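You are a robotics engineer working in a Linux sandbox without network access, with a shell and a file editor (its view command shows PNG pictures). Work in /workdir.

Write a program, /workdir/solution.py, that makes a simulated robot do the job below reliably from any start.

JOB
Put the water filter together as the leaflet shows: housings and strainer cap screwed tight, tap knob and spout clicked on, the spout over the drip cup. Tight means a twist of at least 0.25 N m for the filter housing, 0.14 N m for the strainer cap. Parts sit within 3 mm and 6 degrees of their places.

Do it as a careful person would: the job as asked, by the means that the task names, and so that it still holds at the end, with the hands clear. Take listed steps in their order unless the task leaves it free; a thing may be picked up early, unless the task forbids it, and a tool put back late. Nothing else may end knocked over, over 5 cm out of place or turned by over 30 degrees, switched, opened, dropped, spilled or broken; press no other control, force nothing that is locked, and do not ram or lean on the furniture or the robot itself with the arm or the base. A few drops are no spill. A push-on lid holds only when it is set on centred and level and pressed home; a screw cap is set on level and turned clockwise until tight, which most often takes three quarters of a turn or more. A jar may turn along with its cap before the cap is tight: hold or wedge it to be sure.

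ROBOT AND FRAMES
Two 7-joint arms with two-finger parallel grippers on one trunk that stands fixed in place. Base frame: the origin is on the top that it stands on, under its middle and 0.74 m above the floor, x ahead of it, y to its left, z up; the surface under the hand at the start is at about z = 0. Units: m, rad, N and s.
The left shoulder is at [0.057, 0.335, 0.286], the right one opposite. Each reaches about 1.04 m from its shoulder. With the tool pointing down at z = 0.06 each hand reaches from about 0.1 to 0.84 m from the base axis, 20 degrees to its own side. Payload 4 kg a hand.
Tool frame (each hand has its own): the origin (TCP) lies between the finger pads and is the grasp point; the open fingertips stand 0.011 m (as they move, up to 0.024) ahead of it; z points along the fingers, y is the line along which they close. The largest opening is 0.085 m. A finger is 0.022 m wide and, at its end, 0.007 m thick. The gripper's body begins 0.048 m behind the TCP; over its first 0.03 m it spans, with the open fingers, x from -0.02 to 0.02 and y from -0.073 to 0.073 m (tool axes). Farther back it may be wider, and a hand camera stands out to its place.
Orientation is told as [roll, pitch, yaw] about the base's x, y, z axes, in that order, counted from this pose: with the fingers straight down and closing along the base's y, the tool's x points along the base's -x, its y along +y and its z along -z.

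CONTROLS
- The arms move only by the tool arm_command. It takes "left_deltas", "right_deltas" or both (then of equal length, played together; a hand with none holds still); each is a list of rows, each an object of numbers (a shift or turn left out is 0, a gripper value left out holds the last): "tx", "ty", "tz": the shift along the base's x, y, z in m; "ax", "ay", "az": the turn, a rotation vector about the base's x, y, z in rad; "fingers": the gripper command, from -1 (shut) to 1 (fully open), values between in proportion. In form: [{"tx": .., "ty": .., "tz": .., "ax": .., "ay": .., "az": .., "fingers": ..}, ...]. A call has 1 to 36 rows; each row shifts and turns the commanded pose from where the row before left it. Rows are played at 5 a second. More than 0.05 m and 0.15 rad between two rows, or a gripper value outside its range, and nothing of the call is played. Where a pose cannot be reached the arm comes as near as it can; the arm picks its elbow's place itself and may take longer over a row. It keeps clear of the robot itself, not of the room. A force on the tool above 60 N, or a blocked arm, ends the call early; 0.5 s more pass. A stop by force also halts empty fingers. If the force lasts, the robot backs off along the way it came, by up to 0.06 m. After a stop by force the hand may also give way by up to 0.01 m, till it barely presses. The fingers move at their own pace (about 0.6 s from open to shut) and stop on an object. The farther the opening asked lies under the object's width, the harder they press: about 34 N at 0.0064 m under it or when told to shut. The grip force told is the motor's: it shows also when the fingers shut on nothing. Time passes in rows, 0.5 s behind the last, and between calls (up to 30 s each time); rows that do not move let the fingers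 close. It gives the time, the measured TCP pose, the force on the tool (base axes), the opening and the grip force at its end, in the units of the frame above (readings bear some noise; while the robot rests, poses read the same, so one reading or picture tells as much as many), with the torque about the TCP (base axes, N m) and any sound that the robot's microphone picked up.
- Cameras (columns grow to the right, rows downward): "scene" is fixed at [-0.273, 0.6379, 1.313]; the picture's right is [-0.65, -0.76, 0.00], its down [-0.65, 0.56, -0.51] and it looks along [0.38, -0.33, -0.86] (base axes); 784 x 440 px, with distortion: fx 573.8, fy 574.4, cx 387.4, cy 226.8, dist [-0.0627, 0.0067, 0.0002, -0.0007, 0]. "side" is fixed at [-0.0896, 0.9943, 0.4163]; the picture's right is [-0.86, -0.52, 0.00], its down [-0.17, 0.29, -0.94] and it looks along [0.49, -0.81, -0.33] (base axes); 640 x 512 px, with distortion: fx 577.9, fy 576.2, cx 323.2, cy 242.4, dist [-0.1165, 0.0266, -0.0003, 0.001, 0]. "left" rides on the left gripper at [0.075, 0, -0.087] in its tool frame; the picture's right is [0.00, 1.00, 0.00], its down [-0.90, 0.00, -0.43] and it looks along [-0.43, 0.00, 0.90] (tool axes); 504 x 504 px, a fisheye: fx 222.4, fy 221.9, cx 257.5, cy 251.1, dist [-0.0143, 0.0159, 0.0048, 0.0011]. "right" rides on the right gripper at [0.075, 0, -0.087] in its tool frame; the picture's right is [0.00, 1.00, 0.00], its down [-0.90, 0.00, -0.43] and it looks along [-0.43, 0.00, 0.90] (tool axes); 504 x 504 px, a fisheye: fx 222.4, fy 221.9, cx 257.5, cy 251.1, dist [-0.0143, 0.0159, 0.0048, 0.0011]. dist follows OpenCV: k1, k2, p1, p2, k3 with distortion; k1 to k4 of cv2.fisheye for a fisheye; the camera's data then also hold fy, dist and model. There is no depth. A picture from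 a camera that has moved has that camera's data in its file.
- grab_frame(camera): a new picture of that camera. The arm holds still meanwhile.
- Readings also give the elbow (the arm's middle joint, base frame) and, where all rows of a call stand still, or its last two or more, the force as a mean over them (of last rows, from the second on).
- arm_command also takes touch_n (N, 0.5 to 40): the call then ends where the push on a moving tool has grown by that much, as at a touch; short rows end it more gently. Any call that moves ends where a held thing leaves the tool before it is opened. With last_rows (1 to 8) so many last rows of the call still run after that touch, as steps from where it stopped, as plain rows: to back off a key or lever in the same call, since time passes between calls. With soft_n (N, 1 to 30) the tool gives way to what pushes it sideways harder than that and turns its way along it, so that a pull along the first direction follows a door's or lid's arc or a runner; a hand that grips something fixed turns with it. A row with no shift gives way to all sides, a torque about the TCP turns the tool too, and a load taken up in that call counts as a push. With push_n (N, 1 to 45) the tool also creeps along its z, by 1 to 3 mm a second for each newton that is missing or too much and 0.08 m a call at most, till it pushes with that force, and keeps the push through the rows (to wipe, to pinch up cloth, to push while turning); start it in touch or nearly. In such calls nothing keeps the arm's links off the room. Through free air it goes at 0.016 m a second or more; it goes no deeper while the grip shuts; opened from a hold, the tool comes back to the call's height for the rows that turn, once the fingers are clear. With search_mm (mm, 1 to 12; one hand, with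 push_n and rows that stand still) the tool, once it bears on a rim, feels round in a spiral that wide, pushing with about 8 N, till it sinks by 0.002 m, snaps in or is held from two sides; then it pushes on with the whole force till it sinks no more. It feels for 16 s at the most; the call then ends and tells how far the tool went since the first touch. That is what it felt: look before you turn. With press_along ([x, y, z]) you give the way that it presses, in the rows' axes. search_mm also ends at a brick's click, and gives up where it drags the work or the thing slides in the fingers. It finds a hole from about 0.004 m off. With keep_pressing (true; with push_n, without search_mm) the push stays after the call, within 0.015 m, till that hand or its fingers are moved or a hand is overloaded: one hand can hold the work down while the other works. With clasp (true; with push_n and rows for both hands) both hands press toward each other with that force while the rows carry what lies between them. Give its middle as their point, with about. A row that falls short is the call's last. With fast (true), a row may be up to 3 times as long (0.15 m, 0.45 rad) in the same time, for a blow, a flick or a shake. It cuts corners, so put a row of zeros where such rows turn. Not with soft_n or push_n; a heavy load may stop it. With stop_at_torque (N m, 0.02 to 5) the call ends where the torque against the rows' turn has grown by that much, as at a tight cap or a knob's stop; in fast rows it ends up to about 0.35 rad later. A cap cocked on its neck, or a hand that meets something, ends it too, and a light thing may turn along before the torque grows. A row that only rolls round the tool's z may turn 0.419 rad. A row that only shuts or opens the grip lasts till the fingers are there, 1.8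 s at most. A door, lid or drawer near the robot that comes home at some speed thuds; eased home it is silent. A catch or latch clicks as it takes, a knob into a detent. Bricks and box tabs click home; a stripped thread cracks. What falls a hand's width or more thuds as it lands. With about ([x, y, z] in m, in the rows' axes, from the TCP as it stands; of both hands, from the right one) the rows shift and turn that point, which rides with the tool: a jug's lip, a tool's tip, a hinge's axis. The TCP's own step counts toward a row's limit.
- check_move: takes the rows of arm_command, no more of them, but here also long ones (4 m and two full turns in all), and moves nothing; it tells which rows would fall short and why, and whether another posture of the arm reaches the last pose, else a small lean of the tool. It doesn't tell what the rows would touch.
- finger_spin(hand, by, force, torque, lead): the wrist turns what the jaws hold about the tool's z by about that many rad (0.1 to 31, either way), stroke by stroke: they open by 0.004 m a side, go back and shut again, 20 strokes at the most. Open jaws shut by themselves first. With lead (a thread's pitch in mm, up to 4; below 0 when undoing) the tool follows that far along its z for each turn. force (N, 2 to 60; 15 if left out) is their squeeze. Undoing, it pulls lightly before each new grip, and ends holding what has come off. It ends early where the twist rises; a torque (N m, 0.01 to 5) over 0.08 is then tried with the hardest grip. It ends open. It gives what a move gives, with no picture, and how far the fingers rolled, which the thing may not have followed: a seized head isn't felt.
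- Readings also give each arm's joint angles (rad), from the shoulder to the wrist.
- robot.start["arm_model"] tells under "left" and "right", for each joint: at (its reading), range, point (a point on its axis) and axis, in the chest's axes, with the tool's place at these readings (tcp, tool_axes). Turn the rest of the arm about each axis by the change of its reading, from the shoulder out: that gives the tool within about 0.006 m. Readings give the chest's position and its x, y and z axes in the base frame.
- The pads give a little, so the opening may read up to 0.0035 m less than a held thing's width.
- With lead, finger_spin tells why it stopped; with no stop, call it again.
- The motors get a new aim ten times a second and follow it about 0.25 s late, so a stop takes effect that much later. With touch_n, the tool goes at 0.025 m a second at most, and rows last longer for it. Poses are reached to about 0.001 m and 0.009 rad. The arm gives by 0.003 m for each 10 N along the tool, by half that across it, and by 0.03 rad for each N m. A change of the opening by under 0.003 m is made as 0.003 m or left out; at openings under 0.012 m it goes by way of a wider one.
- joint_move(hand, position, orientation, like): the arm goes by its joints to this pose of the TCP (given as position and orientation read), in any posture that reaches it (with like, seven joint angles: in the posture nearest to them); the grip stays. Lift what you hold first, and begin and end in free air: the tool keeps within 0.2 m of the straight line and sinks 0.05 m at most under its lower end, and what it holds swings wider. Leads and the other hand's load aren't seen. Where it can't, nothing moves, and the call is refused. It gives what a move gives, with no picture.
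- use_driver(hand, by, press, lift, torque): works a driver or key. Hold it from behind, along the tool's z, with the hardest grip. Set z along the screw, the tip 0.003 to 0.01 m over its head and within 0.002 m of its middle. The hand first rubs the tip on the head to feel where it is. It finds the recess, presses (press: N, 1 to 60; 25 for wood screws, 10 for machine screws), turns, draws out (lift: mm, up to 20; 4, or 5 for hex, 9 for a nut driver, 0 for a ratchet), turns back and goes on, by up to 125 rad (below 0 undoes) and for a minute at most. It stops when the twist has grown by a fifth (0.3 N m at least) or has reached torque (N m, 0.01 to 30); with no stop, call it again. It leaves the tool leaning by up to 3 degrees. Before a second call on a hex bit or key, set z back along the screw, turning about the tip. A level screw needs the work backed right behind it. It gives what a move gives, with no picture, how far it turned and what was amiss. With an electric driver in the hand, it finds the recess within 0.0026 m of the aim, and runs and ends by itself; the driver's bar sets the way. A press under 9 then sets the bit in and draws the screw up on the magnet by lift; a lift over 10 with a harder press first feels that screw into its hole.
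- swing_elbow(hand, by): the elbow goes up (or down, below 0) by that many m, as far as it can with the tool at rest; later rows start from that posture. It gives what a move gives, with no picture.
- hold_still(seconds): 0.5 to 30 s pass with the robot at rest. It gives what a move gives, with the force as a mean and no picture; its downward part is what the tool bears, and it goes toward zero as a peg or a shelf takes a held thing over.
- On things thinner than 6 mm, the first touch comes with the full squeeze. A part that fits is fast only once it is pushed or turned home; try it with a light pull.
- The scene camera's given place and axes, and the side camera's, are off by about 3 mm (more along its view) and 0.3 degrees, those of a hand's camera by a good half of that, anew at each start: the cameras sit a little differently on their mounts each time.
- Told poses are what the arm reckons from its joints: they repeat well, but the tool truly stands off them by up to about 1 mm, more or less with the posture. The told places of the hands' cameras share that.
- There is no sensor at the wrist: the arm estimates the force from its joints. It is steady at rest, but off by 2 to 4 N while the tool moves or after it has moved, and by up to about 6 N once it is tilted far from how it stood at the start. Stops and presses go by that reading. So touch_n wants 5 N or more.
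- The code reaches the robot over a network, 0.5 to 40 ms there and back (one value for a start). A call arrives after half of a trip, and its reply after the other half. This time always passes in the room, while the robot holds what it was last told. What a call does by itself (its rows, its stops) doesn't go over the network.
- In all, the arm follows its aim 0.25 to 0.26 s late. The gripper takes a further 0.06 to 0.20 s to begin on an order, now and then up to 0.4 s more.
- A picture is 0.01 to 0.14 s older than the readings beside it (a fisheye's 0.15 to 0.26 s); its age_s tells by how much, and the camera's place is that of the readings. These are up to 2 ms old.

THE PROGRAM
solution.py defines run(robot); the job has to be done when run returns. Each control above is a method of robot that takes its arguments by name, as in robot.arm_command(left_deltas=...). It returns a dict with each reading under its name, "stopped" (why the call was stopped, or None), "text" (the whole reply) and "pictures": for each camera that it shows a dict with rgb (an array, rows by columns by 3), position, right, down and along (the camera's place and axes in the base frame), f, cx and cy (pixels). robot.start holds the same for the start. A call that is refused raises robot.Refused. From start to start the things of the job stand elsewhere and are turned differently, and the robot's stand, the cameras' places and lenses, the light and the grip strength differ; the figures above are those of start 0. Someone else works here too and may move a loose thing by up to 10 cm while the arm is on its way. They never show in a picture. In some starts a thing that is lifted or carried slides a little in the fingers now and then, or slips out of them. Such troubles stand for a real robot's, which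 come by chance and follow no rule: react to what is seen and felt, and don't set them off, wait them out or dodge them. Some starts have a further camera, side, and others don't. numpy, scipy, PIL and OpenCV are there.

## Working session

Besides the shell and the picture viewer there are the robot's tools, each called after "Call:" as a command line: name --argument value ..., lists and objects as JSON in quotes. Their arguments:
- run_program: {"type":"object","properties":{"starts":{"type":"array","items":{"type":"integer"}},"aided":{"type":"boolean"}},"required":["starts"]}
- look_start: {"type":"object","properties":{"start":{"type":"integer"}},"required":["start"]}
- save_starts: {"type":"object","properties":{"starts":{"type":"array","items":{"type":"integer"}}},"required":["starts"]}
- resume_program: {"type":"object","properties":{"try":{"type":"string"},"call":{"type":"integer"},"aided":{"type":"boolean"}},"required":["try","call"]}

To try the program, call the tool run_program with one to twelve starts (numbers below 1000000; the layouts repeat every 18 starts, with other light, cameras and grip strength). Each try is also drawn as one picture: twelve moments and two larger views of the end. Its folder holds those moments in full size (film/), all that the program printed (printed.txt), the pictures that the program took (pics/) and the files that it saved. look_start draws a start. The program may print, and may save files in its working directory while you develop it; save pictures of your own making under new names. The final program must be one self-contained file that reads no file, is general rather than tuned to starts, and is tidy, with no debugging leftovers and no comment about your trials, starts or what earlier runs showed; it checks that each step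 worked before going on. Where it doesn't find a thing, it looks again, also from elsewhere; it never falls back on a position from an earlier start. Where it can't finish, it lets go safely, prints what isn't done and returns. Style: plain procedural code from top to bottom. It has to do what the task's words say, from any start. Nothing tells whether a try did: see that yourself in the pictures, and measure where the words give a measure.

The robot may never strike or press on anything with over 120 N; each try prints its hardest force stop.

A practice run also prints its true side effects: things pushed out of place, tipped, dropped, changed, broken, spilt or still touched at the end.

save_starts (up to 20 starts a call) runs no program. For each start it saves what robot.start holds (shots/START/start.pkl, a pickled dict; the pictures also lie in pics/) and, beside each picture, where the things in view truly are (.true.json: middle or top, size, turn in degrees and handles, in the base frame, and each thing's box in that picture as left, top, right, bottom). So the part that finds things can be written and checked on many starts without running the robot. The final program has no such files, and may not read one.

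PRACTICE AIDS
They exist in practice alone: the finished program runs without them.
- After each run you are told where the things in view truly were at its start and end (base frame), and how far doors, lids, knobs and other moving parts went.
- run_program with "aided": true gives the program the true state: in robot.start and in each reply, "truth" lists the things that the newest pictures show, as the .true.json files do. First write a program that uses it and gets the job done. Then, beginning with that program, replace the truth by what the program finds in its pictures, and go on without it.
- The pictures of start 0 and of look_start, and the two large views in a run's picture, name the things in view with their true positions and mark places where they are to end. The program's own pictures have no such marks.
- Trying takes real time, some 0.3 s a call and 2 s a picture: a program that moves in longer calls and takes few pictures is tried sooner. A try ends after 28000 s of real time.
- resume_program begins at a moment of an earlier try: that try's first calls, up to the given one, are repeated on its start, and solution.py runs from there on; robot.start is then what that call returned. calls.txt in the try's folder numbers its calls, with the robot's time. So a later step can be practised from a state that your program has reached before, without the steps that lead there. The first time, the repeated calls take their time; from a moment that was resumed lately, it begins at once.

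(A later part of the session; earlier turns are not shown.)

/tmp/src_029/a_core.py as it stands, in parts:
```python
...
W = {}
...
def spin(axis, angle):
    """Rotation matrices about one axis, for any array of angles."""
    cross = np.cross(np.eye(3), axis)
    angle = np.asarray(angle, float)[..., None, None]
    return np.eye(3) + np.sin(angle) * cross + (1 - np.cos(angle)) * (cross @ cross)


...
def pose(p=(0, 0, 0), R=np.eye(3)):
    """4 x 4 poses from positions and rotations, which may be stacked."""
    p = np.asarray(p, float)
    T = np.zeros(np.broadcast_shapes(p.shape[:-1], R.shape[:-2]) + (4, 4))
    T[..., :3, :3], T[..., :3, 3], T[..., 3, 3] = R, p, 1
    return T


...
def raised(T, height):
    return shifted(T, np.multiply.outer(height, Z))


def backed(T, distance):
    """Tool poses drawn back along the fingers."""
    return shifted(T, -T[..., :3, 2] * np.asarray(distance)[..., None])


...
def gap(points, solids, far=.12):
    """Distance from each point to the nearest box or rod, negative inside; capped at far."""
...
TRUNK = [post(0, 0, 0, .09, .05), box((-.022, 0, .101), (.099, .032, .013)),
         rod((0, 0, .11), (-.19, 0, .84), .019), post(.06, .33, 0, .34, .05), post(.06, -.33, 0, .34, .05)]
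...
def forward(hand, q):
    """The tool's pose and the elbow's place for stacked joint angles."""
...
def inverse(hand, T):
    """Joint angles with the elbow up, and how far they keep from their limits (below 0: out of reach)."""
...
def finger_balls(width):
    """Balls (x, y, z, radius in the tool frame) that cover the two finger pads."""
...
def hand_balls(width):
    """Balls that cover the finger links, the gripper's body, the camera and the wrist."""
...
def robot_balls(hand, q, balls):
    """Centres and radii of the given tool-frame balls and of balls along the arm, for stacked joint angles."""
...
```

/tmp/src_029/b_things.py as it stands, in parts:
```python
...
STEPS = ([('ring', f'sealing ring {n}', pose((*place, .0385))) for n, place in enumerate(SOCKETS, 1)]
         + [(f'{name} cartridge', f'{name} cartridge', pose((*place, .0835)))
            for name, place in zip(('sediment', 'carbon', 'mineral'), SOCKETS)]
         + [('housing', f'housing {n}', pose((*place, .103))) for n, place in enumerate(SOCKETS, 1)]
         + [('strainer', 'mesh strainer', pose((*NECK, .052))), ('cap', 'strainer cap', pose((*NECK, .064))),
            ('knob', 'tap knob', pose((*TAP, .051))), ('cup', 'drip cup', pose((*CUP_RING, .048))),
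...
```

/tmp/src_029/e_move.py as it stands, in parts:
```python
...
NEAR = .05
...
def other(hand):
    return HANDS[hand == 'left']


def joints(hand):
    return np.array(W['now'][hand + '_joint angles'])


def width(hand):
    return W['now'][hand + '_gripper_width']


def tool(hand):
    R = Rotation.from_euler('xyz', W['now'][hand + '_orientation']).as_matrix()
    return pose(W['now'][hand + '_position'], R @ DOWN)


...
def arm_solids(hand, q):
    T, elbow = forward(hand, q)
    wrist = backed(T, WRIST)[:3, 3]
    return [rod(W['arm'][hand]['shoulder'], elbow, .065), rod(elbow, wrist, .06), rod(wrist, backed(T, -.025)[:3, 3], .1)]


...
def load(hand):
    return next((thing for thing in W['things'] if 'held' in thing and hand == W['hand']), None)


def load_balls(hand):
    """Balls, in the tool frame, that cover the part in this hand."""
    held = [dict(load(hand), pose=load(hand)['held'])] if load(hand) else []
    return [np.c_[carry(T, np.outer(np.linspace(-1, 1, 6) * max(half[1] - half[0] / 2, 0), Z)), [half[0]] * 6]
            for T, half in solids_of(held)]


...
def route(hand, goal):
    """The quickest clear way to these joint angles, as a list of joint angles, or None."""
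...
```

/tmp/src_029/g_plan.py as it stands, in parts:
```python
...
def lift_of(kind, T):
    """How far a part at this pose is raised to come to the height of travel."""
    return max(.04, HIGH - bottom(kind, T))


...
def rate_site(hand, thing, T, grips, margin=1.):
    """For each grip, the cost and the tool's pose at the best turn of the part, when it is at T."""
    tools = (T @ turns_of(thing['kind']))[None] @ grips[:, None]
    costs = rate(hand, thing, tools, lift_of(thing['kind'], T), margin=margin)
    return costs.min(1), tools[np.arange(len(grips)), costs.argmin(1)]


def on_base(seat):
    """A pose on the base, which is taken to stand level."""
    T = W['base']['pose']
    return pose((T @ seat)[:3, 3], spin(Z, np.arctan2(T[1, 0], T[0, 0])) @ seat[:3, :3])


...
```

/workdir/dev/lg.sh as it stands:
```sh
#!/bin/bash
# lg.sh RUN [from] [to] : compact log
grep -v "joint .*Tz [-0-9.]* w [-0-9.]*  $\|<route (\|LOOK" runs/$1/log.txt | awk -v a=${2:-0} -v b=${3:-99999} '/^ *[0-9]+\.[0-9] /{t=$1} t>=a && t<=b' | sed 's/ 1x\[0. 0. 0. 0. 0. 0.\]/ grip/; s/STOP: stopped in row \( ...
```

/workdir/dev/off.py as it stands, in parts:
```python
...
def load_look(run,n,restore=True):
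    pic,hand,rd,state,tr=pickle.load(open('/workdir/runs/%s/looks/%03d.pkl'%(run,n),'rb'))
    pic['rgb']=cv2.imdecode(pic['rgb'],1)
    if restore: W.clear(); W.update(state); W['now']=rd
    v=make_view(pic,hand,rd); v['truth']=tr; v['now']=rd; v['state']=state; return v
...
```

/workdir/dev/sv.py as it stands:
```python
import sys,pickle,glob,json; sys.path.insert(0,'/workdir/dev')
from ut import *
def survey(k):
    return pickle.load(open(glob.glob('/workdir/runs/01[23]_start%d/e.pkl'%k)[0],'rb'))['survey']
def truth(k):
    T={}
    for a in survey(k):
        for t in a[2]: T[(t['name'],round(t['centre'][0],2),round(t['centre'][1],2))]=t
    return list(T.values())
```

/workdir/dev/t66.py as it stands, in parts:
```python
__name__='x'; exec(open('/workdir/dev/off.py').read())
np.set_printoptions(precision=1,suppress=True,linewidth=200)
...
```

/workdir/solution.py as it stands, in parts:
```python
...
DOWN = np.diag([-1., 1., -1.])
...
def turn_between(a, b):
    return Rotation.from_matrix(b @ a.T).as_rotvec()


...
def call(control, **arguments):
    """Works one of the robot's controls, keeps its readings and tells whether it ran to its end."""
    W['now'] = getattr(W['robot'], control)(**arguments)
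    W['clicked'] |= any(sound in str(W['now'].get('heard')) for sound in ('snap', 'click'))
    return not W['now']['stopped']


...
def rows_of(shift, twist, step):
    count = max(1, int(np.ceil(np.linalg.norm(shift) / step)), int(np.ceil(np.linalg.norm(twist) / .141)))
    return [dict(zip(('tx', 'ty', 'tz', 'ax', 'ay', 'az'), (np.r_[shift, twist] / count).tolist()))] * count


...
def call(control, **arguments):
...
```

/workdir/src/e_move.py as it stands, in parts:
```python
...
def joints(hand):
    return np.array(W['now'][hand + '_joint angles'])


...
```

```bash
cd /workdir; W=190 dev/lg.sh 029_start66 800 905 | head -120
```

```text
 806.2 #425 l grip -> [ 187.4 -207.3 167. ] F [ 1.6 0.2 -2.6] Tz -0.09 w 65.1 
 807.2 <follow_parts None hous@[ 173. -298. 28.] err [-0.1 -0.4 1.3] tilt 89.9/90 m0.83 
 811.8 #428 l 20x[ 0.2 -1.2 -96.1 -0. 0.1 -0. ] {'touch_n': 7} -> [ 187.1 -209. 71.1] F [ 1.2 -2. -1.5] Tz 0.01 w 65.1 
 812.8 <follow_parts None hous@[ 173. -299. 27.] err [-0.2 -0.8 0.2] tilt 89.9/90 m0.78 
 813.6 #431 l 1x[ 0.3 0.2 -1.7 -0.2 0.1 0. ] -> [ 187.2 -209.2 70.1] F [ 1.4 -1.3 -1.5] Tz 0.08 w 65.1 
 816.3 #432 l 11x[ -5.3 -34. -36.4 0.3 -0.2 -0.1] {'touch_n': 7} -> [ 181.3 -243.2 33.2] F [ 1.5 -0.9 -2.1] Tz -0.12 w 65.1 
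 817.4 #433 l grip -> [ 182.1 -242.2 33.1] F [ 1.3 -0.9 -2.6] Tz -0.10 w 54.0 
 819.1 #434 l 6x[-0.8 -1. 25.1 0. 0. 0. ] {'touch_n': 12} -> [ 181.4 -244. 58.4] F [ 1.1 -1.1 -2.8] Tz -0.03 w 54.0 
 821.0 #435 l 7x[ -0.1 0.8 124.7 0. 0. 0. ] -> [ 182. -243.3 182.7] F [ 1.8 -2.6 -1.6] Tz -0.09 w 54.0 
 821.0 <pick True 
 821.0 >put hous left <[377.4 -98.7 103.8] 0deg> <[-40. 34. 103.] 0deg>
 821.0 #436 joint_move REFUSED it found no way there; nothing moved
 822.3 #437 l 3x[60. 0. 40. 0. 0. 0.] -> [ 241.9 -243.5 223. ] F [ 1.6 -1.1 -3.3] Tz -0.07 w 54.0 
 822.3 #438 joint_move REFUSED it found no way there; nothing moved
 824.2 #439 l 3x[60. 0. 40. 0. 0. 0.] -> [ 300.6 -244.1 263.3] F [ 3.4 -0.6 -2.5] Tz -0.42 w 54.0 
 824.2 #440 joint_move REFUSED it found no way there; nothing moved
 824.2 #441 joint_move REFUSED it found no way there; nothing moved
 824.2 <put False 
 824.2 >put_aside hous left
 824.2 >put hous left <[560. 155. 53.] 0deg>
 824.2 #442 joint_move REFUSED it found no way there; nothing moved
 824.2 #443 joint_move REFUSED it found no way there; nothing moved
 824.2 #444 joint_move REFUSED it found no way there; nothing moved
 824.2 <put False 
 824.2 >put hous left <[ 180. -185. 53.] 0deg>
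 824.2 #445 joint_move REFUSED it found no way there; nothing moved
 824.2 #446 joint_move REFUSED it found no way there; nothing moved
 824.2 #447 joint_move REFUSED it found no way there; nothing moved
 824.2 <put False 
 824.2 >put hous left <[200. 15. 53.] 0deg>
 824.2 #448 joint_move REFUSED it found no way there; nothing moved
 824.2 #449 joint_move REFUSED it found no way there; nothing moved
 824.2 #450 joint_move REFUSED it found no way there; nothing moved
 824.2 <put False 
 824.2 >put hous left <[ 180. -185. 27.] 90deg>
 824.2 <put False 
 824.2 >put hous left <[ 180. -185. 27.] 90deg>
 824.2 <put False 
 824.2 >put hous left <[ 172.8 -298.8 27.2] 90deg>
 830.0 <follow_load True hous@[ 172. -299. 178.] err [-0.6 -0.3 0.8] tilt 89.9/90 m0.76 
 830.7 #454 l 1x[ 0.4 0.5 -0.9 -0.2 -0. 0. ] -> [ 182. -242.4 182. ] F [ 1.8 -1.7 -2.6] Tz -0.13 w 54.0 
 836.2 #455 l 25x[ -0.3 -0.4 -121.1 -0.2 -0. 0. ] {'touch_n': 7} -> [ 182.7 -242.7 61.8] F [ 1.6 -1.1 -2.3] Tz 0.05 w 54.0 
 838.0 #458 l 1x[-0.9 -0.1 -1.2 0.3 0.1 0. ] -> [ 181.1 -242.7 60.8] F [ 2.7 -0.7 -2.4] Tz -0.03 w 54.0 
 838.0 >set_down left <[ 181.7 -242.8 32.9] 44deg> 0.016 0.016 False
 839.7 #459 l 6x[ 0.6 -0.1 -21.9 0.3 0.1 0. ] {'touch_n': 7} -> [ 181.8 -243.7 39.4] F [ 1.1 -0.8 0.4] Tz 0.05 w 54.0 
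 841.6 #460 l 12x[ -0.1 0.9 -22.5 0.2 -0.3 0.1] {'touch_n': 6} -> [ 182.2 -242.5 33. ] F [ 0.8 -0.9 -0.3] Tz 0.20 w 54.0 STOP7 touch
 841.6 <set_down True 
 842.5 #461 l grip -> [ 182.2 -242.5 32.8] F [ 1.8 -0.6 -1.1] Tz -0.05 w 65.1 
 843.8 #462 l 4x[ 2.2 13.6 14.5 0. 0. 0. ] {'touch_n': 12} -> [ 184.1 -228.6 47.4] F [ 1.5 -0.8 -2.1] Tz -0.15 w 65.1 
 844.5 #463 l 1x[ 3.6 20.2 21.5 0. 0. 0. ] -> [ 187.4 -208.9 69.3] F [ 1.9 -0.9 -1.2] Tz -0.14 w 65.1 
 846.0 #464 l 4x[ 0.3 0.5 98. 0.1 0.1 -0.1] -> [ 188.3 -208.4 166.9] F [ 2.4 -1.1 -3.1] Tz -0.17 w 65.1 
 846.0 <put True 
 846.0 <put_aside None [cpu 1.4]
 846.0 <advance True [cpu 6.8]
 846.0 >advance 7
 846.0 <plan_move (1.584,left,<[ 181.9 -243.2 33.7] 44deg>,0.054,None) 
 846.0 <plan_move (2.998,left,<[204.8 -85. 37.2] 18deg>,0.054,<[180. -65. 27.] 90deg>) [cpu 3.5]
 846.0 >pick hous left <[ 181.9 -243.2 33.7] 44deg> 0.054
 846.0 >calibrate_hand left
 846.0 <calibrate_hand None True [-1.1 2.2 1.9] [-0.6 -1.8 -0.5] 
 851.0 #465 l grip -> [ 188.3 -208.4 167.1] F [ 2.5 -1.3 -3. ] Tz -0.18 w 65.1 
 852.0 <follow_parts None hous@[ 168. -298. 27.] err [ 0.2 -0.9 0.4] tilt 89.9/90 m0.80 
 856.6 #468 l 20x[ -4.6 0.4 -97.3 -0.5 0. -0.5] {'touch_n': 7} -> [ 183.8 -208. 68.5] F [ 2.7 -1.8 -0.9] Tz -0.15 w 65.1 
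 857.6 <follow_parts None hous@[ 168. -298. 27.] err [-0. -1.3 0.1] tilt 89.8/90 m0.75 
 858.4 #471 l 1x[-0.5 -0.2 0.6 0. 0.1 -0. ] -> [ 183.7 -208.1 69.8] F [ 2.3 -1.3 -1.7] Tz -0.05 w 65.1 
 861.1 #472 l 11x[ -6.1 -34.6 -36.3 0. 0.1 -0. ] {'touch_n': 7} -> [ 176.5 -243.2 33.1] F [ 2.7 -0.1 -0.9] Tz -0.27 w 65.1 
 862.5 #473 l grip -> [ 176.9 -242.5 33.1] F [ 2.8 -0.2 -0.9] Tz -0.27 w 52.7 
 864.2 #474 l 6x[-0.4 -0.7 25. 0. 0. 0. ] {'touch_n': 12} -> [ 176.2 -243.5 58.2] F [ 2.3 -1.3 -4.2] Tz -0.29 w 52.7 
 866.1 #475 l 7x[ 0.3 0.3 125. 0. 0. 0. ] -> [ 176.3 -243.4 184.1] F [ 2.7 -0.6 -2.1] Tz -0.33 w 52.7 
 866.1 <pick True 
 866.1 >put hous left <[377.4 -98.7 103.8] 0deg> <[-40. 34. 103.] 0deg>
 866.1 #476 joint_move REFUSED it found no way there; nothing moved
 867.3 #477 l 3x[60. 0. 40. 0. 0. 0.] -> [ 236.1 -243.4 223.4] F [ 1.3 -1.1 -3. ] Tz -0.16 w 52.7 
 867.3 #478 joint_move REFUSED it found no way there; nothing moved
 868.7 #479 l 3x[60. 0. 40. 0. 0. 0.] -> [ 296.6 -242.4 263.3] F [-0.2 -1.1 -3.3] Tz 0.12 w 52.7 
 868.7 #480 joint_move REFUSED it found no way there; nothing moved
 870.0 #481 l 3x[60. 0. 40. 0. 0. 0.] -> [ 356.3 -243.6 302.9] F [ 2.5 -1.3 -2.4] Tz -0.16 w 52.7 
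 870.0 #482 joint_move REFUSED it found no way there; nothing moved
 870.0 #483 joint_move REFUSED it found no way there; nothing moved
 870.0 <put False 
 870.0 >put_aside hous left
 870.0 >put hous left <[560. 155. 53.] 0deg>
 870.0 #484 joint_move REFUSED it found no way there; nothing moved
 870.0 #485 joint_move REFUSED it found no way there; nothing moved
 870.0 #486 joint_move REFUSED it found no way there; nothing moved
 870.0 <put False 
 870.0 >put hous left <[ 180. -185. 53.] 0deg>
 870.0 #487 joint_move REFUSED it found no way there; nothing moved
 874.0 #489 joint_move REFUSED it found no way there; nothing moved
 874.0 #490 joint_move REFUSED it found no way there; nothing moved
 874.0 <put False 
 874.0 >put hous left <[200. 15. 53.] 0deg>
 874.0 #491 joint_move REFUSED it found no way there; nothing moved
 874.0 #492 joint_move REFUSED it found no way there; nothing moved
 874.0 #493 joint_move REFUSED it found no way there; nothing moved
 874.0 <put False 
 874.0 >put hous left <[ 180. -185. 27.] 90deg>
 874.0 <put False 
 874.0 >put hous left <[ 180. -185. 27.] 90deg>
 874.0 <put False 
 874.0 >put hous left <[ 168. -298.3 27.1] 90deg>
 877.7 <follow_load True hous@[ 168. -299. 175.] err [-0.1 -0.1 0.4] tilt 87.6/87 m0.77 
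 878.7 #497 l 1x[-0. 1.2 -0.7 -2.6 0.5 0.1] -> [ 178.3 -241.6 182.1] F [ 1.9 -1.9 -2.5] Tz -0.04 w 52.7 
 884.2 #498 l 25x[ -0.7 -0.7 -121.5 0. 0.1 -0.3] {'touch_n': 7} -> [ 177.9 -242.4 59.9] F [ 2.6 -1.5 -1.3] Tz 0.05 w 52.7 
 886.0 #501 l 1x[-0.4 0.1 0.2 0.1 0.2 -0.2] -> [ 177.4 -241.7 60.2] F [ 2.9 -0.5 -3.7] Tz -0.30 w 52.7 
 886.0 >set_down left <[ 177.6 -242.3 32.6] 47deg> 0.016 0.016 False
 887.7 #502 l 6x[ 0.2 -0.6 -21.6 -0.4 -0.1 0.1] {'touch_n': 7} -> [ 177.8 -242.6 38.6] F [ 2. -0.7 -1.5] Tz -0.02 w 52.7 
 889.4 #503 l 11x[ -0.2 0.3 -22. 0.3 -0.1 0.1] {'touch_n': 6} -> [ 177.2 -243.2 32.7] F [ 1.9 -1.2 -0.4] Tz -0.25 w 52.7 STOP6 touch
 889.4 <set_down True 
 890.3 #504 l grip -> [ 177.3 -243.2 32.6] F [ 2. -1.4 -0.7] Tz -0.34 w 64.9 
 891.6 #505 l 4x[ 2.6 14.4 13.6 0. 0. 0. ] {'touch_n': 12} -> [ 179.2 -228.1 46.5] F [ 1.5 -1.4 -3.1] Tz -0.15 w 64.9 
 892.3 #506 l 1x[ 4.5 21. 20.1 0. 0. 0. ] -> [ 184. -206.4 67.1] F [ 1.9 -2.1 -1.2] Tz -0.14 w 64.9 
 893.6 #507 l 4x[-0.3 -0.7 99.2 0. 0. 0. ] -> [ 184.1 -208. 166.2] F [ 2.1 -1.3 -1.5] Tz -0.28 w 64.9 
 893.6 <put True 
 893.6 <put_aside None [cpu 1.4]
 893.6 <advance True [cpu 6.4]
 893.6 >advance 7
 893.6 <plan_move (1.992,right,<[ 178.4 -250.6 39.1] 36deg>,0.054,None) 
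 893.6 <plan_move (2.998,left,<[204.8 -85. 37.2] 18deg>,0.054,<[180. -65. 27.] 90deg>) [cpu 3.6]
 893.6 >pick hous right <[ 178.4 -250.6 39.1] 36deg> 0.054
```

```bash
cd /workdir; W=190 dev/lg.sh 029_start70 585 660 | head -70; echo; W=190 dev/lg.sh 029_start65 1505 1560 | head -50
```

```text
 587.5 #306 r grip -> [376.8 305.9 172.6] F [-1.2 0.7 0.5] Tz 0.03 w 64.8 
 588.5 <follow_parts None hous@[421. 312. 26.] err [ 0.6 0.3 -0.5] tilt 89.7/90 m0.88 
 592.7 #309 r 18x[ -1.9 0.4 -85.1 -0.1 -0.3 -0.2] {'touch_n': 7} -> [374.6 306.8 88. ] F [0.7 2. 0.1] Tz 0.13 w 64.8 
 593.7 <follow_parts None hous@[421. 312. 27.] err [ 0.5 0.2 -0.4] tilt 89.9/90 m0.84 
 594.5 #312 r 1x[ 0.4 -0.6 -0.1 -0. -0.1 -0.2] -> [375. 305.6 88.1] F [-0.4 2.5 -0.5] Tz -0.04 w 64.8 
 597.2 #313 r 11x[ 6.3 16.4 -47.3 0.4 0. 0.3] {'touch_n': 7} -> [381.6 322.3 40.1] F [0.2 0.9 1.8] Tz 0.00 w 64.8 
 598.4 #314 r grip -> [381.5 322.4 40.3] F [0.1 1.2 2.2] Tz 0.00 w 53.5 
 599.9 #315 r 5x[ 0.1 -0.1 24.8 0. 0. 0. ] {'touch_n': 12} -> [381.2 322.4 66.3] F [ 1.5 1.5 -1.8] Tz 0.06 w 53.5 
 601.8 #316 r 7x[ 0.4 -0.1 124.3 0. -0.1 0. ] -> [382.5 322.2 190.7] F [-1.4 2.4 -3.8] Tz -0.02 w 53.5 
 601.8 <pick True 
 601.8 >put hous right <[340. 345. 27.] 90deg>
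 601.8 #317 joint_move REFUSED it found no way there; nothing moved
 601.8 #318 joint_move REFUSED it found no way there; nothing moved
 601.8 #319 joint_move REFUSED it found no way there; nothing moved
 601.8 <put False 
 601.8 >put_aside hous right
 601.8 >put hous right <[120. -35. 53.] 0deg>
 601.8 <put False 
 601.8 >put hous right <[340. 345. 53.] 0deg>
 601.8 <put False 
 601.8 >put hous right <[ 120. -175. 53.] 0deg>
 601.8 <put False 
 601.8 >put hous right <[340. 345. 27.] 90deg>
 601.8 #320 joint_move REFUSED it found no way there; nothing moved
 601.8 #321 joint_move REFUSED it found no way there; nothing moved
 601.8 #322 joint_move REFUSED it found no way there; nothing moved
 601.8 <put False 
 601.8 >put hous right <[340. 345. 27.] 90deg>
 601.8 <put False 
 601.8 >put hous right <[340. 345. 27.] 90deg>
 607.1 <follow_load True hous@[340. 345. 177.] err [-0.2 0.2 -0.3] tilt 90.0/90 m0.60 
 607.9 #326 r 1x[ 0.2 -0.2 0.3 0.1 -0.2 -0.1] -> [315.8 377.1 190.9] F [ 0.3 0.7 -2.6] Tz -0.01 w 53.5 
 613.4 #327 r 25x[ -0.2 -0.2 -122.5 -0.2 0.3 -0.1] {'touch_n': 7} -> [315.8 376.4 67.1] F [-1.9 -0.2 -0.7] Tz 0.08 w 53.5 
 615.1 #330 r 1x[ 0.1 -0.1 0.5 0.1 -0.2 -0.1] -> [315.8 376.8 69. ] F [ 0.2 1.3 -0.9] Tz 0.08 w 53.5 
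 615.1 >set_down right <[315.6 376.9 40.4] 20deg> 0.016 0.016 False
 616.8 #331 r 6x[ -0.2 0.1 -22.6 -0.1 0.2 -0.1] {'touch_n': 7} -> [316. 376.1 45.4] F [-1. 1.7 0.8] Tz -0.10 w 53.5 
 618.8 #332 r 11x[ -0.4 0.8 -21. 0. 0.2 0.5] {'touch_n': 6} -> [316.2 377.3 40.6] F [-1. 0.2 0.7] Tz -0.08 w 53.5 STOP7 touch
 618.8 <set_down True 
 619.7 #333 r grip -> [316.2 377.2 40.4] F [-1.1 0.4 0.6] Tz -0.04 w 64.8 
 621.2 #334 r 5x[-6. -3.4 18.8 0. 0. 0. ] {'touch_n': 12} -> [309.5 373.3 60. ] F [0.2 0.6 0.3] Tz 0.04 w 64.8 
 622.1 #335 r 1x[-8.2 -4.5 27.4 0. 0. 0. ] -> [301.5 369.6 87.8] F [-1. 1.4 0.9] Tz -0.19 w 64.8 
 623.4 #336 r 3x[-0.2 -0.8 84.8 -0.1 0.1 -0. ] -> [301.5 367.8 172.4] F [-1. 1. -1.2] Tz -0.08 w 64.8 
 623.4 <put True 
 623.4 <put_aside None 
 623.4 <advance True [cpu 8.9]
 623.4 >advance 7
 623.4 <plan_move (3.226,right,<[ 484.7 -539.2 35.8] 18deg>,0.054,<[500. 285. 27.] 90deg>) [cpu 3.6]
 623.4 <plan_move (2.616,right,<[315.5 377. 41.2] 20deg>,0.054,<[340. 345. 27.] 90deg>) [cpu 4.2]
 623.4 >pick hous right <[315.5 377. 41.2] 20deg> 0.054
 623.4 >calibrate_hand right
 623.4 <calibrate_hand None True [-0.2 0.9 2.5] [-0.7 -1. -0.4] 
 641.6 #338 r grip -> [300.4 368.9 172.2] F [-2.1 0.4 -0.9] Tz -0.12 w 64.8 
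 642.6 <follow_parts None hous@[338. 344. 27.] err [0.6 0.6 0.2] tilt 89.6/90 m0.71 
 646.6 #341 r 17x[ -2.1 -1.1 -84.1 -0.6 -0.2 -0.4] {'touch_n': 7} -> [298.9 367.1 89.1] F [-0.3 0.6 1. ] Tz -0.03 w 64.8 
 647.6 <follow_parts None hous@[338. 344. 27.] err [ 0.6 0.7 -0.3] tilt 89.8/90 m0.63 
 648.5 #344 r 1x[-0.6 0.7 -1.5 0. 0. -0.4] -> [298.7 367.1 88.2] F [0. 1.6 1.7] Tz -0.03 w 64.8 
 651.3 #345 r 11x[ 14.6 8.9 -47.4 0. 0. 0.1] {'touch_n': 7} -> [312.8 375.7 40. ] F [-2.4 1. -0.1] Tz -0.03 w 64.8 
 652.6 #346 r grip -> [312.8 375.8 40.1] F [-1.9 1.1 -0.1] Tz -0.01 w 52.8 
 654.2 #347 r 5x[ 0. -0.1 24.9 0.1 0.1 0. ] {'touch_n': 12} -> [312.4 376.5 66.1] F [-0.5 0. -2.1] Tz -0.10 w 52.8 
 656.1 #348 r 7x[ 0.4 -0.8 124.4 0. 0. 0. ] -> [313.2 376. 189.6] F [-0.3 1.3 -2.6] Tz -0.08 w 52.8 
 656.1 <pick True 
 656.1 >put hous right <[340. 345. 27.] 90deg>

1512.4 #787 joint_move REFUSED it found no way there; nothing moved
1514.3 #788 l 3x[60. 0. 40. 0. 0. 0.] -> [ 310.3 -227.8 413.9] F [-0.3 -1.3 -0.9] Tz 0.11 w 47.5 
1514.3 #789 joint_move REFUSED it found no way there; nothing moved
1525.2 <follow_load True cup@[ 303. -273. 162.] err [0.1 1.1 0.4] tilt 0.5/2 m0.67 
1525.2 >look_from_side cup left
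1525.2 <route None 
1525.2 <route None 
1525.2 <route None 
1525.2 <look_from_side () 
1526.5 <follow_load True cup@[ 303. -273. 162.] err [0.1 1.1 0.3] tilt 0.5/2 m0.66 
1526.5 <follow_base True base@[ 335. -139. 29.] err [-0.1 1.2 -0. ] tilt 0.0/0 yaw -88.4/-88.0 m0.72 
1527.3 #796 l 1x[-2.7 3.2 0.1 -0.3 -0.3 0. ] -> [ 286.8 -265.5 182.2] F [-1.1 0.6 0.3] Tz 0.36 w 47.3 
1531.4 #797 l 18x[ 0.3 -0.9 -85.6 0.2 0.1 0. ] {'touch_n': 7} -> [ 286.6 -267.3 95.7] F [-2.1 0.4 1.8] Tz 0.32 w 47.3 
1532.4 <follow_base True base@[ 335. -140. 29.] err [0. 0.4 0.2] tilt 0.0/0 yaw -88.4/-88.0 m0.74 
1533.2 #800 l 1x[ 0.7 0.6 0.2 0.2 -0.4 0. ] -> [ 288.1 -266.9 96.4] F [-2. -0.3 0.9] Tz 0.37 w 47.3 
1533.2 >set_down left <[ 287.3 -267.2 68.7] 46deg> 0.004 0.003 True
1535.0 #801 l 6x[ -0.8 -0.3 -21.7 -0.3 0.3 0. ] {'touch_n': 7} -> [ 286.5 -267. 74.7] F [-1.7 -0.3 -2.6] Tz 0.29 w 47.3 
1536.7 #802 l 5x[ 0.8 -0.2 -10. 0.2 0.1 0. ] {'touch_n': 6} -> [ 287.8 -267.4 68.9] F [-1.3 0.8 -1.1] Tz 0.25 w 47.3 STOP5 touch
1536.7 <set_down True 
1537.8 #803 l grip -> [ 287.9 -267.4 68.8] F [-1.1 0.8 -1.7] Tz 0.25 w 59.2 
1539.2 #804 l 4x[-13.6 4.6 13.9 0. 0. 0. ] {'touch_n': 12} -> [ 273.7 -262.5 82.6] F [-0.3 -0.3 -2.5] Tz 0.13 w 59.2 
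1539.9 #805 l 1x[-19.8 6.6 21. -0. -0. -0.1] -> [ 253.9 -255.2 103.8] F [-0.3 0.7 -1.2] Tz 0.11 w 59.2 
1541.0 #806 l 3x[-0. -0.7 62.9 -0.3 0.1 0.2] -> [ 254.5 -255.7 166.7] F [-2. -0.4 0.1] Tz 0.53 w 59.2 
1541.0 <put True 
1541.0 <advance True [cpu 1.9]
1541.0 >advance 12
1541.0 >finish cup 12
1542.0 <follow_base True base@[ 335. -139. 29.] err [ 0.2 1. -0.2] tilt 0.0/0 yaw -88.3/-88.0 m0.82 
1542.0 <sits True cup@[ 301. -270. 48.] err [-1.1 2. -0.2] tilt 0.0/0 m0.83 
1542.0 <finish None 
1542.0 <advance True 
1542.0 >advance 13
1542.0 <plan_move (0.3236,right,<[ 437.4 -529.3 115.8] 2deg>,0.01,None) 
1542.0 >pick spou right <[ 437.4 -529.3 115.8] 2deg> 0.01
1542.0 >calibrate_hand right
1542.0 <calibrate_hand None True [0.7 1.9 1.8] [-0.8 -2.2 -1.3] 
1555.6 #813 r grip -> [ 435.4 -529.6 173.6] F [ 1.9 -0.8 -1.1] Tz 0.07 w 34.0 
1556.7 <follow_parts None spou@[ 404. -532. 70.] err [ 1.3 -1.9 -0.8] tilt 2.0/2 m0.50 
1557.7 #816 r 2x[ 2.5 -2.3 -7.9 0. -0.1 -4.6] -> [ 438.3 -532.1 166.5] F [ 0.5 -0.1 1. ] Tz 0.12 w 34.0 
```

```bash
cd /workdir; sed -n 434,446p runs/029_start66/calls.txt | cut -c1-330; ls runs/029_start66 | head; grep -c REFUSED runs/02[2-9]_*/log.txt | grep -v ":0"
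```

```text
434 819.1 s arm_command
435 821.0 s arm_command
436 822.3 s arm_command
437 824.2 s arm_command
438 829.0 s joint_move
439 830.0 s hold_still
440 830.0 s grab_frame
441 830.7 s arm_command
442 836.2 s arm_command
443 837.3 s hold_still
444 837.3 s grab_frame
445 838.0 s arm_command
446 839.7 s arm_command
calls.txt
film
film.png
log.txt
looks
pics
printed.txt
solution.py
runs/022_start6/log.txt:3
runs/023_start28/log.txt:4
runs/023_start29/log.txt:1
runs/023_start31/log.txt:1
runs/024_start19/log.txt:3
runs/024_start30/log.txt:49
runs/024_start31/log.txt:1
runs/024_start32/log.txt:1
runs/024_start52/log.txt:6
runs/025_start42/log.txt:2
runs/029_start65/log.txt:3
runs/029_start66/log.txt:27
runs/029_start70/log.txt:6
```

```bash
cd /workdir; grep -n "LOOK" runs/029_start66/log.txt | awk '$2>800 && $2<900'; grep -n "LOOK" runs/029_start70/log.txt | awk '$2>585 && $2<660'; for r in 022_start6 023_start28 023_start29 023_start31 024_start19 024_start30 024_start31 024_start32 024_start52 025_start42 029_start65; do echo == $r; grep -B3 -A2 REFUSED runs/$r/log.txt | sed 's/  */ /g' | cut -c1-140 | grep -v "<route" | head -9; done
```

```text
708: 807.2   #427 LOOK 85 l
711: 812.8   #430 LOOK 86 l
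763: 830.0    #453 LOOK 87 l
767: 837.3    #457 LOOK 88 l
787: 852.0   #467 LOOK 89 l
790: 857.6   #470 LOOK 90 l
846: 877.7    #496 LOOK 91 l
850: 885.2    #500 LOOK 92 l
500: 588.5   #308 LOOK 51 r
503: 593.7   #311 LOOK 52 r
539: 607.1    #325 LOOK 53 r
543: 614.4    #329 LOOK 54 r
565: 642.6   #340 LOOK 55 r
568: 647.6   #343 LOOK 56 r
== 022_start6
 557.6 #247 joint l -> [455.8 329. 348.8] F [-1.2 -0.9 -1.1] Tz 0.00 w 22.0 
 560.9 #248 joint l -> [ 374.7 -118.9 271.7] F [-2.8 1.9 0.8] Tz 0.22 w 22.0 
 560.9 #249 joint_move REFUSED it found no way there; nothing moved
 560.9 #250 joint_move REFUSED it found no way there; nothing moved
 560.9 #251 joint_move REFUSED it found no way there; nothing moved
 560.9 <put False 
 560.9 >put_aside spou left
== 023_start28
 515.0 >put hous left <[ 406.3 -218.5 103.4] 0deg> <[-120. 34. 103.] 0deg>
 516.4 #284 joint l -> [ 391.9 -415.4 256.7] F [ 3.2 -0.9 -2.1] Tz -0.35 w 54.0 
 516.4 #285 joint_move REFUSED it found no way there; nothing moved
 524.3 #286 joint l -> [ 397.1 -211.9 412.6] F [ 2.9 0.1 -2.5] Tz -0.40 w 54.0 
 528.5 #287 joint l -> [ 272.7 -308.7 326.1] F [ 0.9 -0.3 -1.4] Tz -0.15 w 54.0 
 528.5 #288 joint_move REFUSED it found no way there; nothing moved
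 529.7 #289 arm_c l 3x[60. 0. 40. 0. 0. 0.] -> [ 333. -308.9 366.4] F [ 2.4 -0.6 -2.8] Tz -0.40 w 54.0 
 529.7 #290 joint_move REFUSED it found no way there; nothing moved
 529.7 #291 joint_move REFUSED it found no way there; nothing moved
== 023_start29
 496.0 >put hous right <[366.9 -20.6 103.4] 0deg> <[-120. 34. 103.] 0deg>
 503.2 #277 joint r -> [ 303.7 -442.4 447.8] F [ 1.5 0.7 -0.2] Tz -0.04 w 53.6 
 503.2 #278 joint_move REFUSED it found no way there; nothing moved
 506.5 #279 joint r -> [371.4 -30.4 252.6] F [-0.2 -2.2 0.5] Tz -0.10 w 53.6 
== 023_start31
 860.5 #461 joint l -> [414.4 225.4 257.9] F [-0.2 0. -2.3] Tz -0.07 w 53.6 
 863.7 #462 joint l -> [655.3 280.8 275.5] F [-1.5 -0.7 1.2] Tz -0.17 w 53.6 
 863.7 #463 joint_move REFUSED it found no way there; nothing moved
 869.4 #464 joint l -> [445.6 241.1 348.4] F [-1. -0.6 -1.1] Tz -0.04 w 53.6 
== 024_start19
1212.3 #648 joint r -> [319.8 -94.4 462. ] F [-1.3 -0.5 0.2] Tz -0.01 w 0.0 
1216.1 #649 joint r -> [ 95.6 16.6 288.2] F [-2.6 -1.2 1. ] Tz -0.01 w 0.0 
1216.1 #650 joint_move REFUSED it found no way there; nothing moved
1217.3 #651 arm_c r 3x[60. 0. 40. 0. 0. 0.] -> [155.5 16.1 328.8] F [-2.1 0.1 0.6] Tz -0.12 w 0.0 
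1218.6 #652 joint r -> [ 94.3 16.2 288.1] F [-2.2 0.1 -1. ] Tz -0.08 w 0.0 
1218.6 #653 joint_move REFUSED it found no way there; nothing moved
1219.9 #654 arm_c r 3x[60. 0. 40. 0. 0. 0.] -> [155. 16.1 328.9] F [-2.1 -1.4 0.4] Tz 0.12 w 0.0 
1219.9 <pick False 
--
== 024_start30
 407.8 >pick hous left <[ 181.9 -242.7 33.7] 44deg> 0.054
 407.8 >calibrate_hand left
 407.8 #248 joint_move REFUSED it found no way there; nothing moved
 417.1 #249 joint r -> [ 315.8 -329.3 650.6] F [-0.1 -1.1 -0.4] Tz 0.14 w 45.6 
--
 452.3 <pick True 
 452.3 >put hous left <[375.7 -20.4 103.1] 0deg> <[-120. 34. 103.] 0deg>
 452.3 #270 joint_move REFUSED it found no way there; nothing moved
 453.6 #271 arm_c l 3x[60. 0. 40. 0. 0. 0.] -> [ 243.2 -242.5 222.8] F [-1. -2.1 0.7] Tz 0.19 w 54.0 
== 024_start31
 851.8 #459 joint l -> [414.9 227.6 257.8] F [-0.2 0.1 -1.8] Tz -0.08 w 53.6 
 855.1 #460 joint l -> [655.5 281.9 274. ] F [ 0.1 -0.6 -0.7] Tz -0.34 w 53.6 
 855.1 #461 joint_move REFUSED it found no way there; nothing moved
 860.7 #462 joint l -> [448.1 256. 348.3] F [ 0.3 0.6 -1.2] Tz -0.06 w 53.6 
== 024_start32
 539.7 <pick True 
 539.7 >put hous left <[ 201.7 -318.9 103.6] 0deg> <[-120. 34. 103.] 0deg>
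 539.7 #291 joint_move REFUSED it found no way there; nothing moved
 544.2 #292 joint l -> [218.7 -3.6 258.1] F [ 0.5 -1.3 -1.2] Tz 0.06 w 53.7 
== 024_start52
 648.7 <pick True 
 648.7 >put hous right <[340. 340. 27.] 90deg>
 648.7 #355 joint_move REFUSED it found no way there; nothing moved
 648.7 #356 joint_move REFUSED it found no way there; nothing moved
 648.7 #357 joint_move REFUSED it found no way there; nothing moved
 648.7 <put False 
 648.7 >put_aside hous right
--
 648.7 <put False 
== 025_start42
 486.2 >put_aside spou right
 486.2 >put spou right <[ 163.8 -201.2 37.9] 0deg>
 486.2 #264 joint_move REFUSED it found no way there; nothing moved
 487.5 #265 arm_c r 3x[60. 0. 40. 0. 0. 0.] -> [ 224.3 -197.6 301. ] F [-0.6 1.2 -0.8] Tz -0.07 w 9.9 
 487.5 #266 joint_move REFUSED it found no way there; nothing moved
 488.7 #267 arm_c r 3x[60. 0. 40. 0. 0. 0.] -> [ 284.2 -197.7 341.1] F [-1.4 -0.3 -0.7] Tz -0.07 w 9.9 
== 029_start65
 482.2 >put hous left <[366.8 -21.3 102.2] 0deg> <[-120. 34. 103.] 0deg>
 488.2 #265 joint l -> [411.8 217. 258.6] F [ 2.1 2.5 -1.6] Tz 0.19 w 54.0 
 488.2 #266 joint_move REFUSED it found no way there; nothing moved
 492.3 #267 joint l -> [354.9 -22.1 321.2] F [-1. -1.6 -2.6] Tz 0.44 w 54.0 
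--
1508.6 #785 joint l -> [271.6 165.7 448.2] F [-0.7 -0.9 -1.3] Tz 0.13 w 47.5 
1512.4 #786 joint l -> [ 250.2 -228.3 373.1] F [-2.5 -0.5 -0.6] Tz 0.51 w 47.5 
1512.4 #787 joint_move REFUSED it found no way there; nothing moved
1514.3 #788 arm_c l 3x[60. 0. 40. 0. 0. 0.] -> [ 310.3 -227.8 413.9] F [-0.3 -1.3 -0.9] Tz 0.11 w 47.5 
```

```bash
cd /workdir; cat > dev/t67.py <<'E'
__name__='x'; exec(open('/workdir/dev/off.py').read())
np.set_printoptions(precision=2,suppress=True,linewidth=200)
def report(hand,a,b):
    q=np.linspace(a,b,12); w=width(hand); hb=np.vstack([finger_balls(w),hand_balls(w)]); lb=np.vstack(load_balls(hand))
    oth=arm_solids(other(hand),joints(other(hand)))
    def g(balls,solids,arm=True):
        c,r=robot_balls(hand,q,balls); d=gap(c,solids,.4)-r
        return (d if arm else d[:,:-12]).min(1)*1000
    T=forward(hand,q)[0]
    print('  q',a,'->',b,'\n   tcp',T[0,:3,3]*1000,T[-1,:3,3]*1000)
    print('   hand-other',g(hb,oth).round(),'\n   hand-trunk',g(hb,TRUNK).round(),'\n   load-other',g(lb,oth,False).round(),'\n   load-trunk',g(lb,TRUNK,False).round())
def pieces_of(hand,a,goal):
    for pieces in range(1, 8):
        q = np.linspace(a, goal, 8 * pieces + 1)
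        path = forward(hand, q)[0]
        parts = np.array([path[i:i + 9, :3, 3] for i in range(0, 8 * pieces, 8)])
        if ((parts[:, ::8, 2].min(1) - parts[:, :, 2].min(1)).max() < .03
                and np.linalg.norm(parts[:, 4] - parts[:, ::8].mean(1), axis=1).max() < .12):
            break
    return q[::8]
def case(run,n_before,n_held,goal,seat=None,lift=.15):
    v=load_look(run,n_before); hand=v['hand']; Tn=tool(hand); T0=raised(backed(Tn,-NEAR),lift)
    v=load_look(run,n_held); th=load(hand)
    W['now'][hand+'_joint angles']=inverse(hand,T0)[0].tolist()
    goal=goal if seat is None else on_base(seat)
    (cost,),(T,)=rate_site(hand,th,goal,np.linalg.inv(th['held'])[None],.3)
    g,slack=inverse(hand,raised(T,lift_of(th['kind'],goal)))
    way=route(hand,g); print(run,'way',len(way),'other',joints(other(hand)),'held',th['held'][:3,3]*1000,th['held'][:3,2])
    a=joints(hand)
    for b in way:
        qs=pieces_of(hand,a,b)
        for x,y in zip(qs,qs[1:]): report(hand,x,y)
        a=b
case('029_start66',86,87,None,STEPS[7][2])
case('029_start70',52,53,pose((.34,.345,.027),spin(Y,np.pi/2)))
E
python dev/t67.py
```

```text
029_start66 way 2 other [ 0.02 -0.25  0.01  1.    0.01  1.9  -0.01] held [36.42  0.   43.32] [-0.72  0.   -0.69]
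  q [ 1.16  0.5   0.    1.98  1.53 -0.38 -1.09] -> [ 1.16  0.35  0.    1.74  0.77  0.53 -1.07] 
   tcp [ 181.68 -243.22  185.27] [ 394.32 -170.99  295.62]
   hand-other [ 69.  87.  98. 107. 120. 136. 152. 169. 170. 166. 164. 160.] 
   hand-trunk [24. 24. 25. 25. 26. 26. 27. 28. 28. 29. 29. 30.] 
   load-other [103. 111. 128. 150. 171. 192. 213. 233. 251. 266. 279. 288.] 
   load-trunk [ 30.  71. 109. 143. 171. 198. 222. 243. 262. 278. 291. 301.]
  q [ 1.16  0.35  0.    1.74  0.77  0.53 -1.07] -> [ 1.16  0.2   0.    1.5   0.    1.44 -1.04] 
   tcp [ 394.32 -170.99  295.62] [216.06 -32.86 348.11]
   hand-other [160. 157. 154. 152. 151. 151. 151. 153. 154. 155. 157. 159.] 
   hand-trunk [30. 31. 31. 32. 33. 33. 34. 34. 35. 35. 36. 36.] 
   load-other [288. 295. 299. 300. 298. 294. 288. 280. 271. 263. 255. 250.] 
   load-trunk [301. 308. 312. 313. 311. 307. 301. 290. 273. 258. 245. 229.]
  q [ 1.16  0.2   0.    1.5   0.    1.44 -1.04] -> [ 0.55  0.82 -0.    1.07 -0.69  1.68 -0.98] 
   tcp [216.06 -32.86 348.11] [382.68 -95.67 259.26]
   hand-other [159. 143. 132. 124. 123. 133. 151. 177. 205. 234. 268. 296.] 
   hand-trunk [36. 34. 32. 29. 27. 24. 23. 21. 20. 20. 20. 20.] 
   load-other [250. 245. 241. 239. 239. 240. 245. 252. 261. 274. 289. 307.] 
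   load-trunk [229. 226. 222. 219. 219. 222. 226. 233. 243. 255. 269. 285.]
029_start70 way 1 other [ 0.01 -0.25  0.    1.    0.    1.9  -0.  ] held [39.82  0.   14.52] [-1.   -0.01 -0.  ]
  q [ 1.1   0.86  0.    0.97 -0.04  0.97 -1.45] -> [ 1.05  0.94 -0.    0.79 -0.19  1.12  2.15] 
   tcp [380.78 322.64 190.91] [379.87 340.36 190.61]
   hand-other [74. 74. 75. 76. 76. 77. 78. 79. 81. 82. 83. 85.] 
   hand-trunk [21. 21. 21. 21. 21. 21. 22. 22. 22. 22. 22. 23.] 
   load-other [261. 261. 261. 261. 261. 261. 258. 239. 218. 201. 192. 190.] 
   load-trunk [246. 246. 246. 245. 245. 245. 245. 232. 207. 186. 171. 164.]
```

```bash
cd /workdir; cat dev/build.sh; cat > dev/x_refuse.py <<'E'


import pickle
np.set_printoptions(precision=2, suppress=True, linewidth=200)


def jm(hand, q, like=True):
    T = forward(hand, q)[0]
    try:
        call('joint_move', hand=hand, position=T[:3, 3].tolist(), orientation=Rotation.from_matrix(T[:3, :3] @ DOWN).as_euler('xyz').tolist(),
             **(dict(like=q.tolist()) if like else {}))
        return True
    except W['robot'].Refused as e:
        return str(e)


def run(robot):
    W.update(pickle.load(open('/workdir/runs/029_start66/looks/087.pkl', 'rb'))[3])
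    W.update(robot=robot, now=robot.start)
    hand = 'left'
    th = load(hand)
    goal = on_base(STEPS[7][2])
    (cost,), (T,) = rate_site(hand, th, goal, np.linalg.inv(th['held'])[None], .3)
    g = inverse(hand, raised(T, lift_of(th['kind'], goal)))[0]
    way = route(hand, g)
    print('at', joints(hand), tool(hand)[:3, 3], 'way', way)
    for b in way:
        for _ in range(6):
            a = joints(hand)
            if np.abs(a - b).max() < .1:
                break
            for share in (1, .75, .5, .33, .2, .1):
                q = a + share * (b - a)
                r = jm(hand, q)
                P = forward(hand, np.linspace(a, q, 9))[0][:, :3, 3]
                print(share, q, P[-1], 'sink %.3f' % (P[[0, -1], 2].min() - P[:, 2].min()), 'dev %.3f' % np.linalg.norm(P[4] - P[[0, -1]].mean(0)), r, joints(hand) if r is True else '')
                if r is True:
                    break
                if share == 1 or share == .1:
                    Tq, here = forward(hand, q)[0], tool(hand)
                    print('   check:', robot.check_move(left_deltas=rows_of(Tq[:3, 3] - here[:3, 3], turn_between(here[:3, :3], Tq[:3, :3]), .05))['text'][:400])
            else:
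                return
E
cat src/[a-y]_*.py dev/x_refuse.py > solution.py
```

```text
#!/bin/bash
# build.sh            -> clean solution.py ;  build.sh '{start:[steps]}' -> with the debug tail
cd /workdir
python - "$@" <<'PY'
import glob,sys
s='\n\n\n'.join(open(f).read().strip('\n') for f in sorted(glob.glob('src/[a-y]_*.py')))+'\n'
if len(sys.argv)>1: s+='\n_ONLY = '+sys.argv[1]+'\n'+open('dev/z_debug.py').read()
open('solution.py','w').write(s); compile(s,'solution.py','exec'); print(s.count('\n'),'lines')
PY
```

Call:
resume_program --try "029_start66" --call 437

```text
start 66: the program ran to its end; ended at 836 s after 17 calls; force stops 0; side effects: filter mineral housing is still touched; picture: runs/030_start66/film.png
truly, at the start (base frame, m): water filter base middle [0.342, -0.14, 0.029], turned -90.0 degrees; sealing ring middle [0.25, 0.26, 0.015], turned -90.0 degrees; sediment cartridge middle [0.321, 0.172, 0.052], turned -88.0 degrees; sealing ring middle [0.25, 0.172, 0.015], turned -90.0 degrees; carbon cartridge middle [0.457, -0.299, 0.048], turned -178.0 degrees; sealing ring middle [0.214, -0.469, 0.015], turned -80.0 degrees; mineral cartridge middle [0.426, 0.112, 0.052], turned -31.0 degrees; mesh strainer middle [0.087, 0.104, 0.016], turned 129.0 degrees; drip cup middle [0.404, -0.435, 0.016], turned 22.0 degrees; filter housing middle [0.562, 0.169, 0.027], turned 74.0 degrees; filter housing middle [0.166, -0.057, 0.027], turned 143.0 degrees; filter housing middle [0.173, -0.298, 0.027], turned 81.0 degrees; strainer cap middle [0.115, 0.045, 0.015], turned -132.0 degrees; spout middle [0.385, -0.554, 0.071], turned -80.0 degrees; tap knob middle [0.354, -0.514, 0.015], turned 115.0 degrees; water filter leaflet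 middle [0.592, -0.14, 0.133], turned -90.0 degrees
truly, at the end (base frame, m): water filter base middle [0.343, -0.139, 0.029], turned -90.0 degrees; sealing ring middle [0.377, -0.099, 0.039], turned -81.0 degrees; sediment cartridge middle [0.377, -0.018, 0.084], turned 44.0 degrees; sealing ring middle [0.378, -0.02, 0.038], turned 120.0 degrees; carbon cartridge middle [0.377, -0.098, 0.084], turned -139.0 degrees; sealing ring middle [0.377, -0.18, 0.039], turned -74.0 degrees; mineral cartridge middle [0.377, -0.18, 0.084], turned -51.0 degrees; mesh strainer middle [0.087, 0.104, 0.016], turned 129.0 degrees; drip cup middle [0.404, -0.435, 0.016], turned 22.0 degrees; filter housing middle [0.377, -0.019, 0.094], turned 71.0 degrees; filter housing middle [0.166, -0.057, 0.027], turned 143.0 degrees; filter housing middle [0.375, -0.1, 0.203], turned 28.0 degrees; strainer cap middle [0.115, 0.045, 0.015], turned -132.0 degrees; spout middle [0.385, -0.554, 0.071], turned -80.0 degrees; tap knob middle [0.354, -0.514, 0.015], turned 115.0 degrees; water filter leaflet middle [0.592, -0.14, 0.133], turned -90.0 degrees
at [ 0.97  0.47  0.08  1.68  2.12 -0.68 -1.59] [ 0.3  -0.24  0.26] way [array([ 0.97,  0.2 ,  0.  ,  1.5 ,  0.  ,  1.44, -1.29]), array([ 0.55,  0.82, -0.  ,  1.07, -0.69,  1.68, -0.98])]
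1 [ 0.97  0.2   0.    1.5   0.    1.44 -1.29] [0.28 0.   0.35] sink 0.000 dev 0.281 it found no way there; nothing moved 
   check: left hand would fall short: row 12, 13, 14, 15, 16 (row 12: the arm would meet the robot's body; short by 0.016 m and 0.14 rad; another posture of the arm reaches the last pose)
0.75 [ 0.97  0.27  0.02  1.55  0.53  0.91 -1.36] [ 0.48 -0.05  0.37] sink 0.000 dev 0.184 it found no way there; nothing moved 
0.5 [ 0.97  0.34  0.04  1.59  1.06  0.38 -1.44] [ 0.54 -0.16  0.42] sink 0.000 dev 0.090 it found no way there; nothing moved 
0.33 [ 0.97  0.38  0.05  1.62  1.42  0.02 -1.49] [ 0.5  -0.25  0.41] sink 0.000 dev 0.041 it found no way there; nothing moved 
0.2 [ 0.97  0.42  0.07  1.64  1.7  -0.26 -1.53] [ 0.43 -0.28  0.37] sink 0.000 dev 0.015 True [ 0.95  0.42  0.03  1.64  1.7  -0.24 -1.53]
1 [ 0.97  0.2   0.    1.5   0.    1.44 -1.29] [0.28 0.   0.35] sink 0.006 dev 0.189 it found no way there; nothing moved 
   check: left hand would fall short: row 8, 9, 10, 11, 12, 13 (row 8: the arm would meet the robot's body; short by 0.023 m and 0.14 rad; another posture of the arm reaches the last pose)
0.75 [ 0.97  0.26  0.01  1.54  0.43  1.02 -1.35] [ 0.45 -0.03  0.35] sink 0.000 dev 0.122 it found no way there; nothing moved 
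0.5 [ 0.96  0.31  0.02  1.57  0.85  0.6  -1.41] [ 0.54 -0.11  0.4 ] sink 0.000 dev 0.059 it found no way there; nothing moved 
0.33 [ 0.96  0.35  0.02  1.6   1.14  0.31 -1.45] [ 0.54 -0.18  0.42] sink 0.000 dev 0.026 it found no way there; nothing moved 
0.2 [ 0.96  0.38  0.03  1.62  1.36  0.09 -1.48] [ 0.51 -0.23  0.42] sink 0.000 dev 0.010 True [ 0.95  0.38  0.01  1.62  1.39  0.1  -1.51]
1 [ 0.97  0.2   0.    1.5   0.    1.44 -1.29] [0.28 0.   0.35] sink 0.006 dev 0.124 it found no way there; nothing moved 
   check: every row is in reach
0.75 [ 0.97  0.24  0.    1.53  0.35  1.11 -1.34] [ 0.42 -0.02  0.35] sink 0.000 dev 0.079 True [ 0.93  0.24 -0.05  1.53  0.36  1.11 -1.36]
1 [ 0.97  0.2   0.    1.5   0.    1.44 -1.29] [0.28 0.   0.35] sink 0.006 dev 0.007 True [ 0.93  0.2  -0.06  1.5   0.02  1.44 -1.3 ]
1 [ 0.55  0.82  0.    1.07 -0.69  1.68 -0.98] [ 0.38 -0.1   0.26] sink 0.000 dev 0.022 True [ 0.55  0.82  0.    1.07 -0.69  1.68 -0.98]
```

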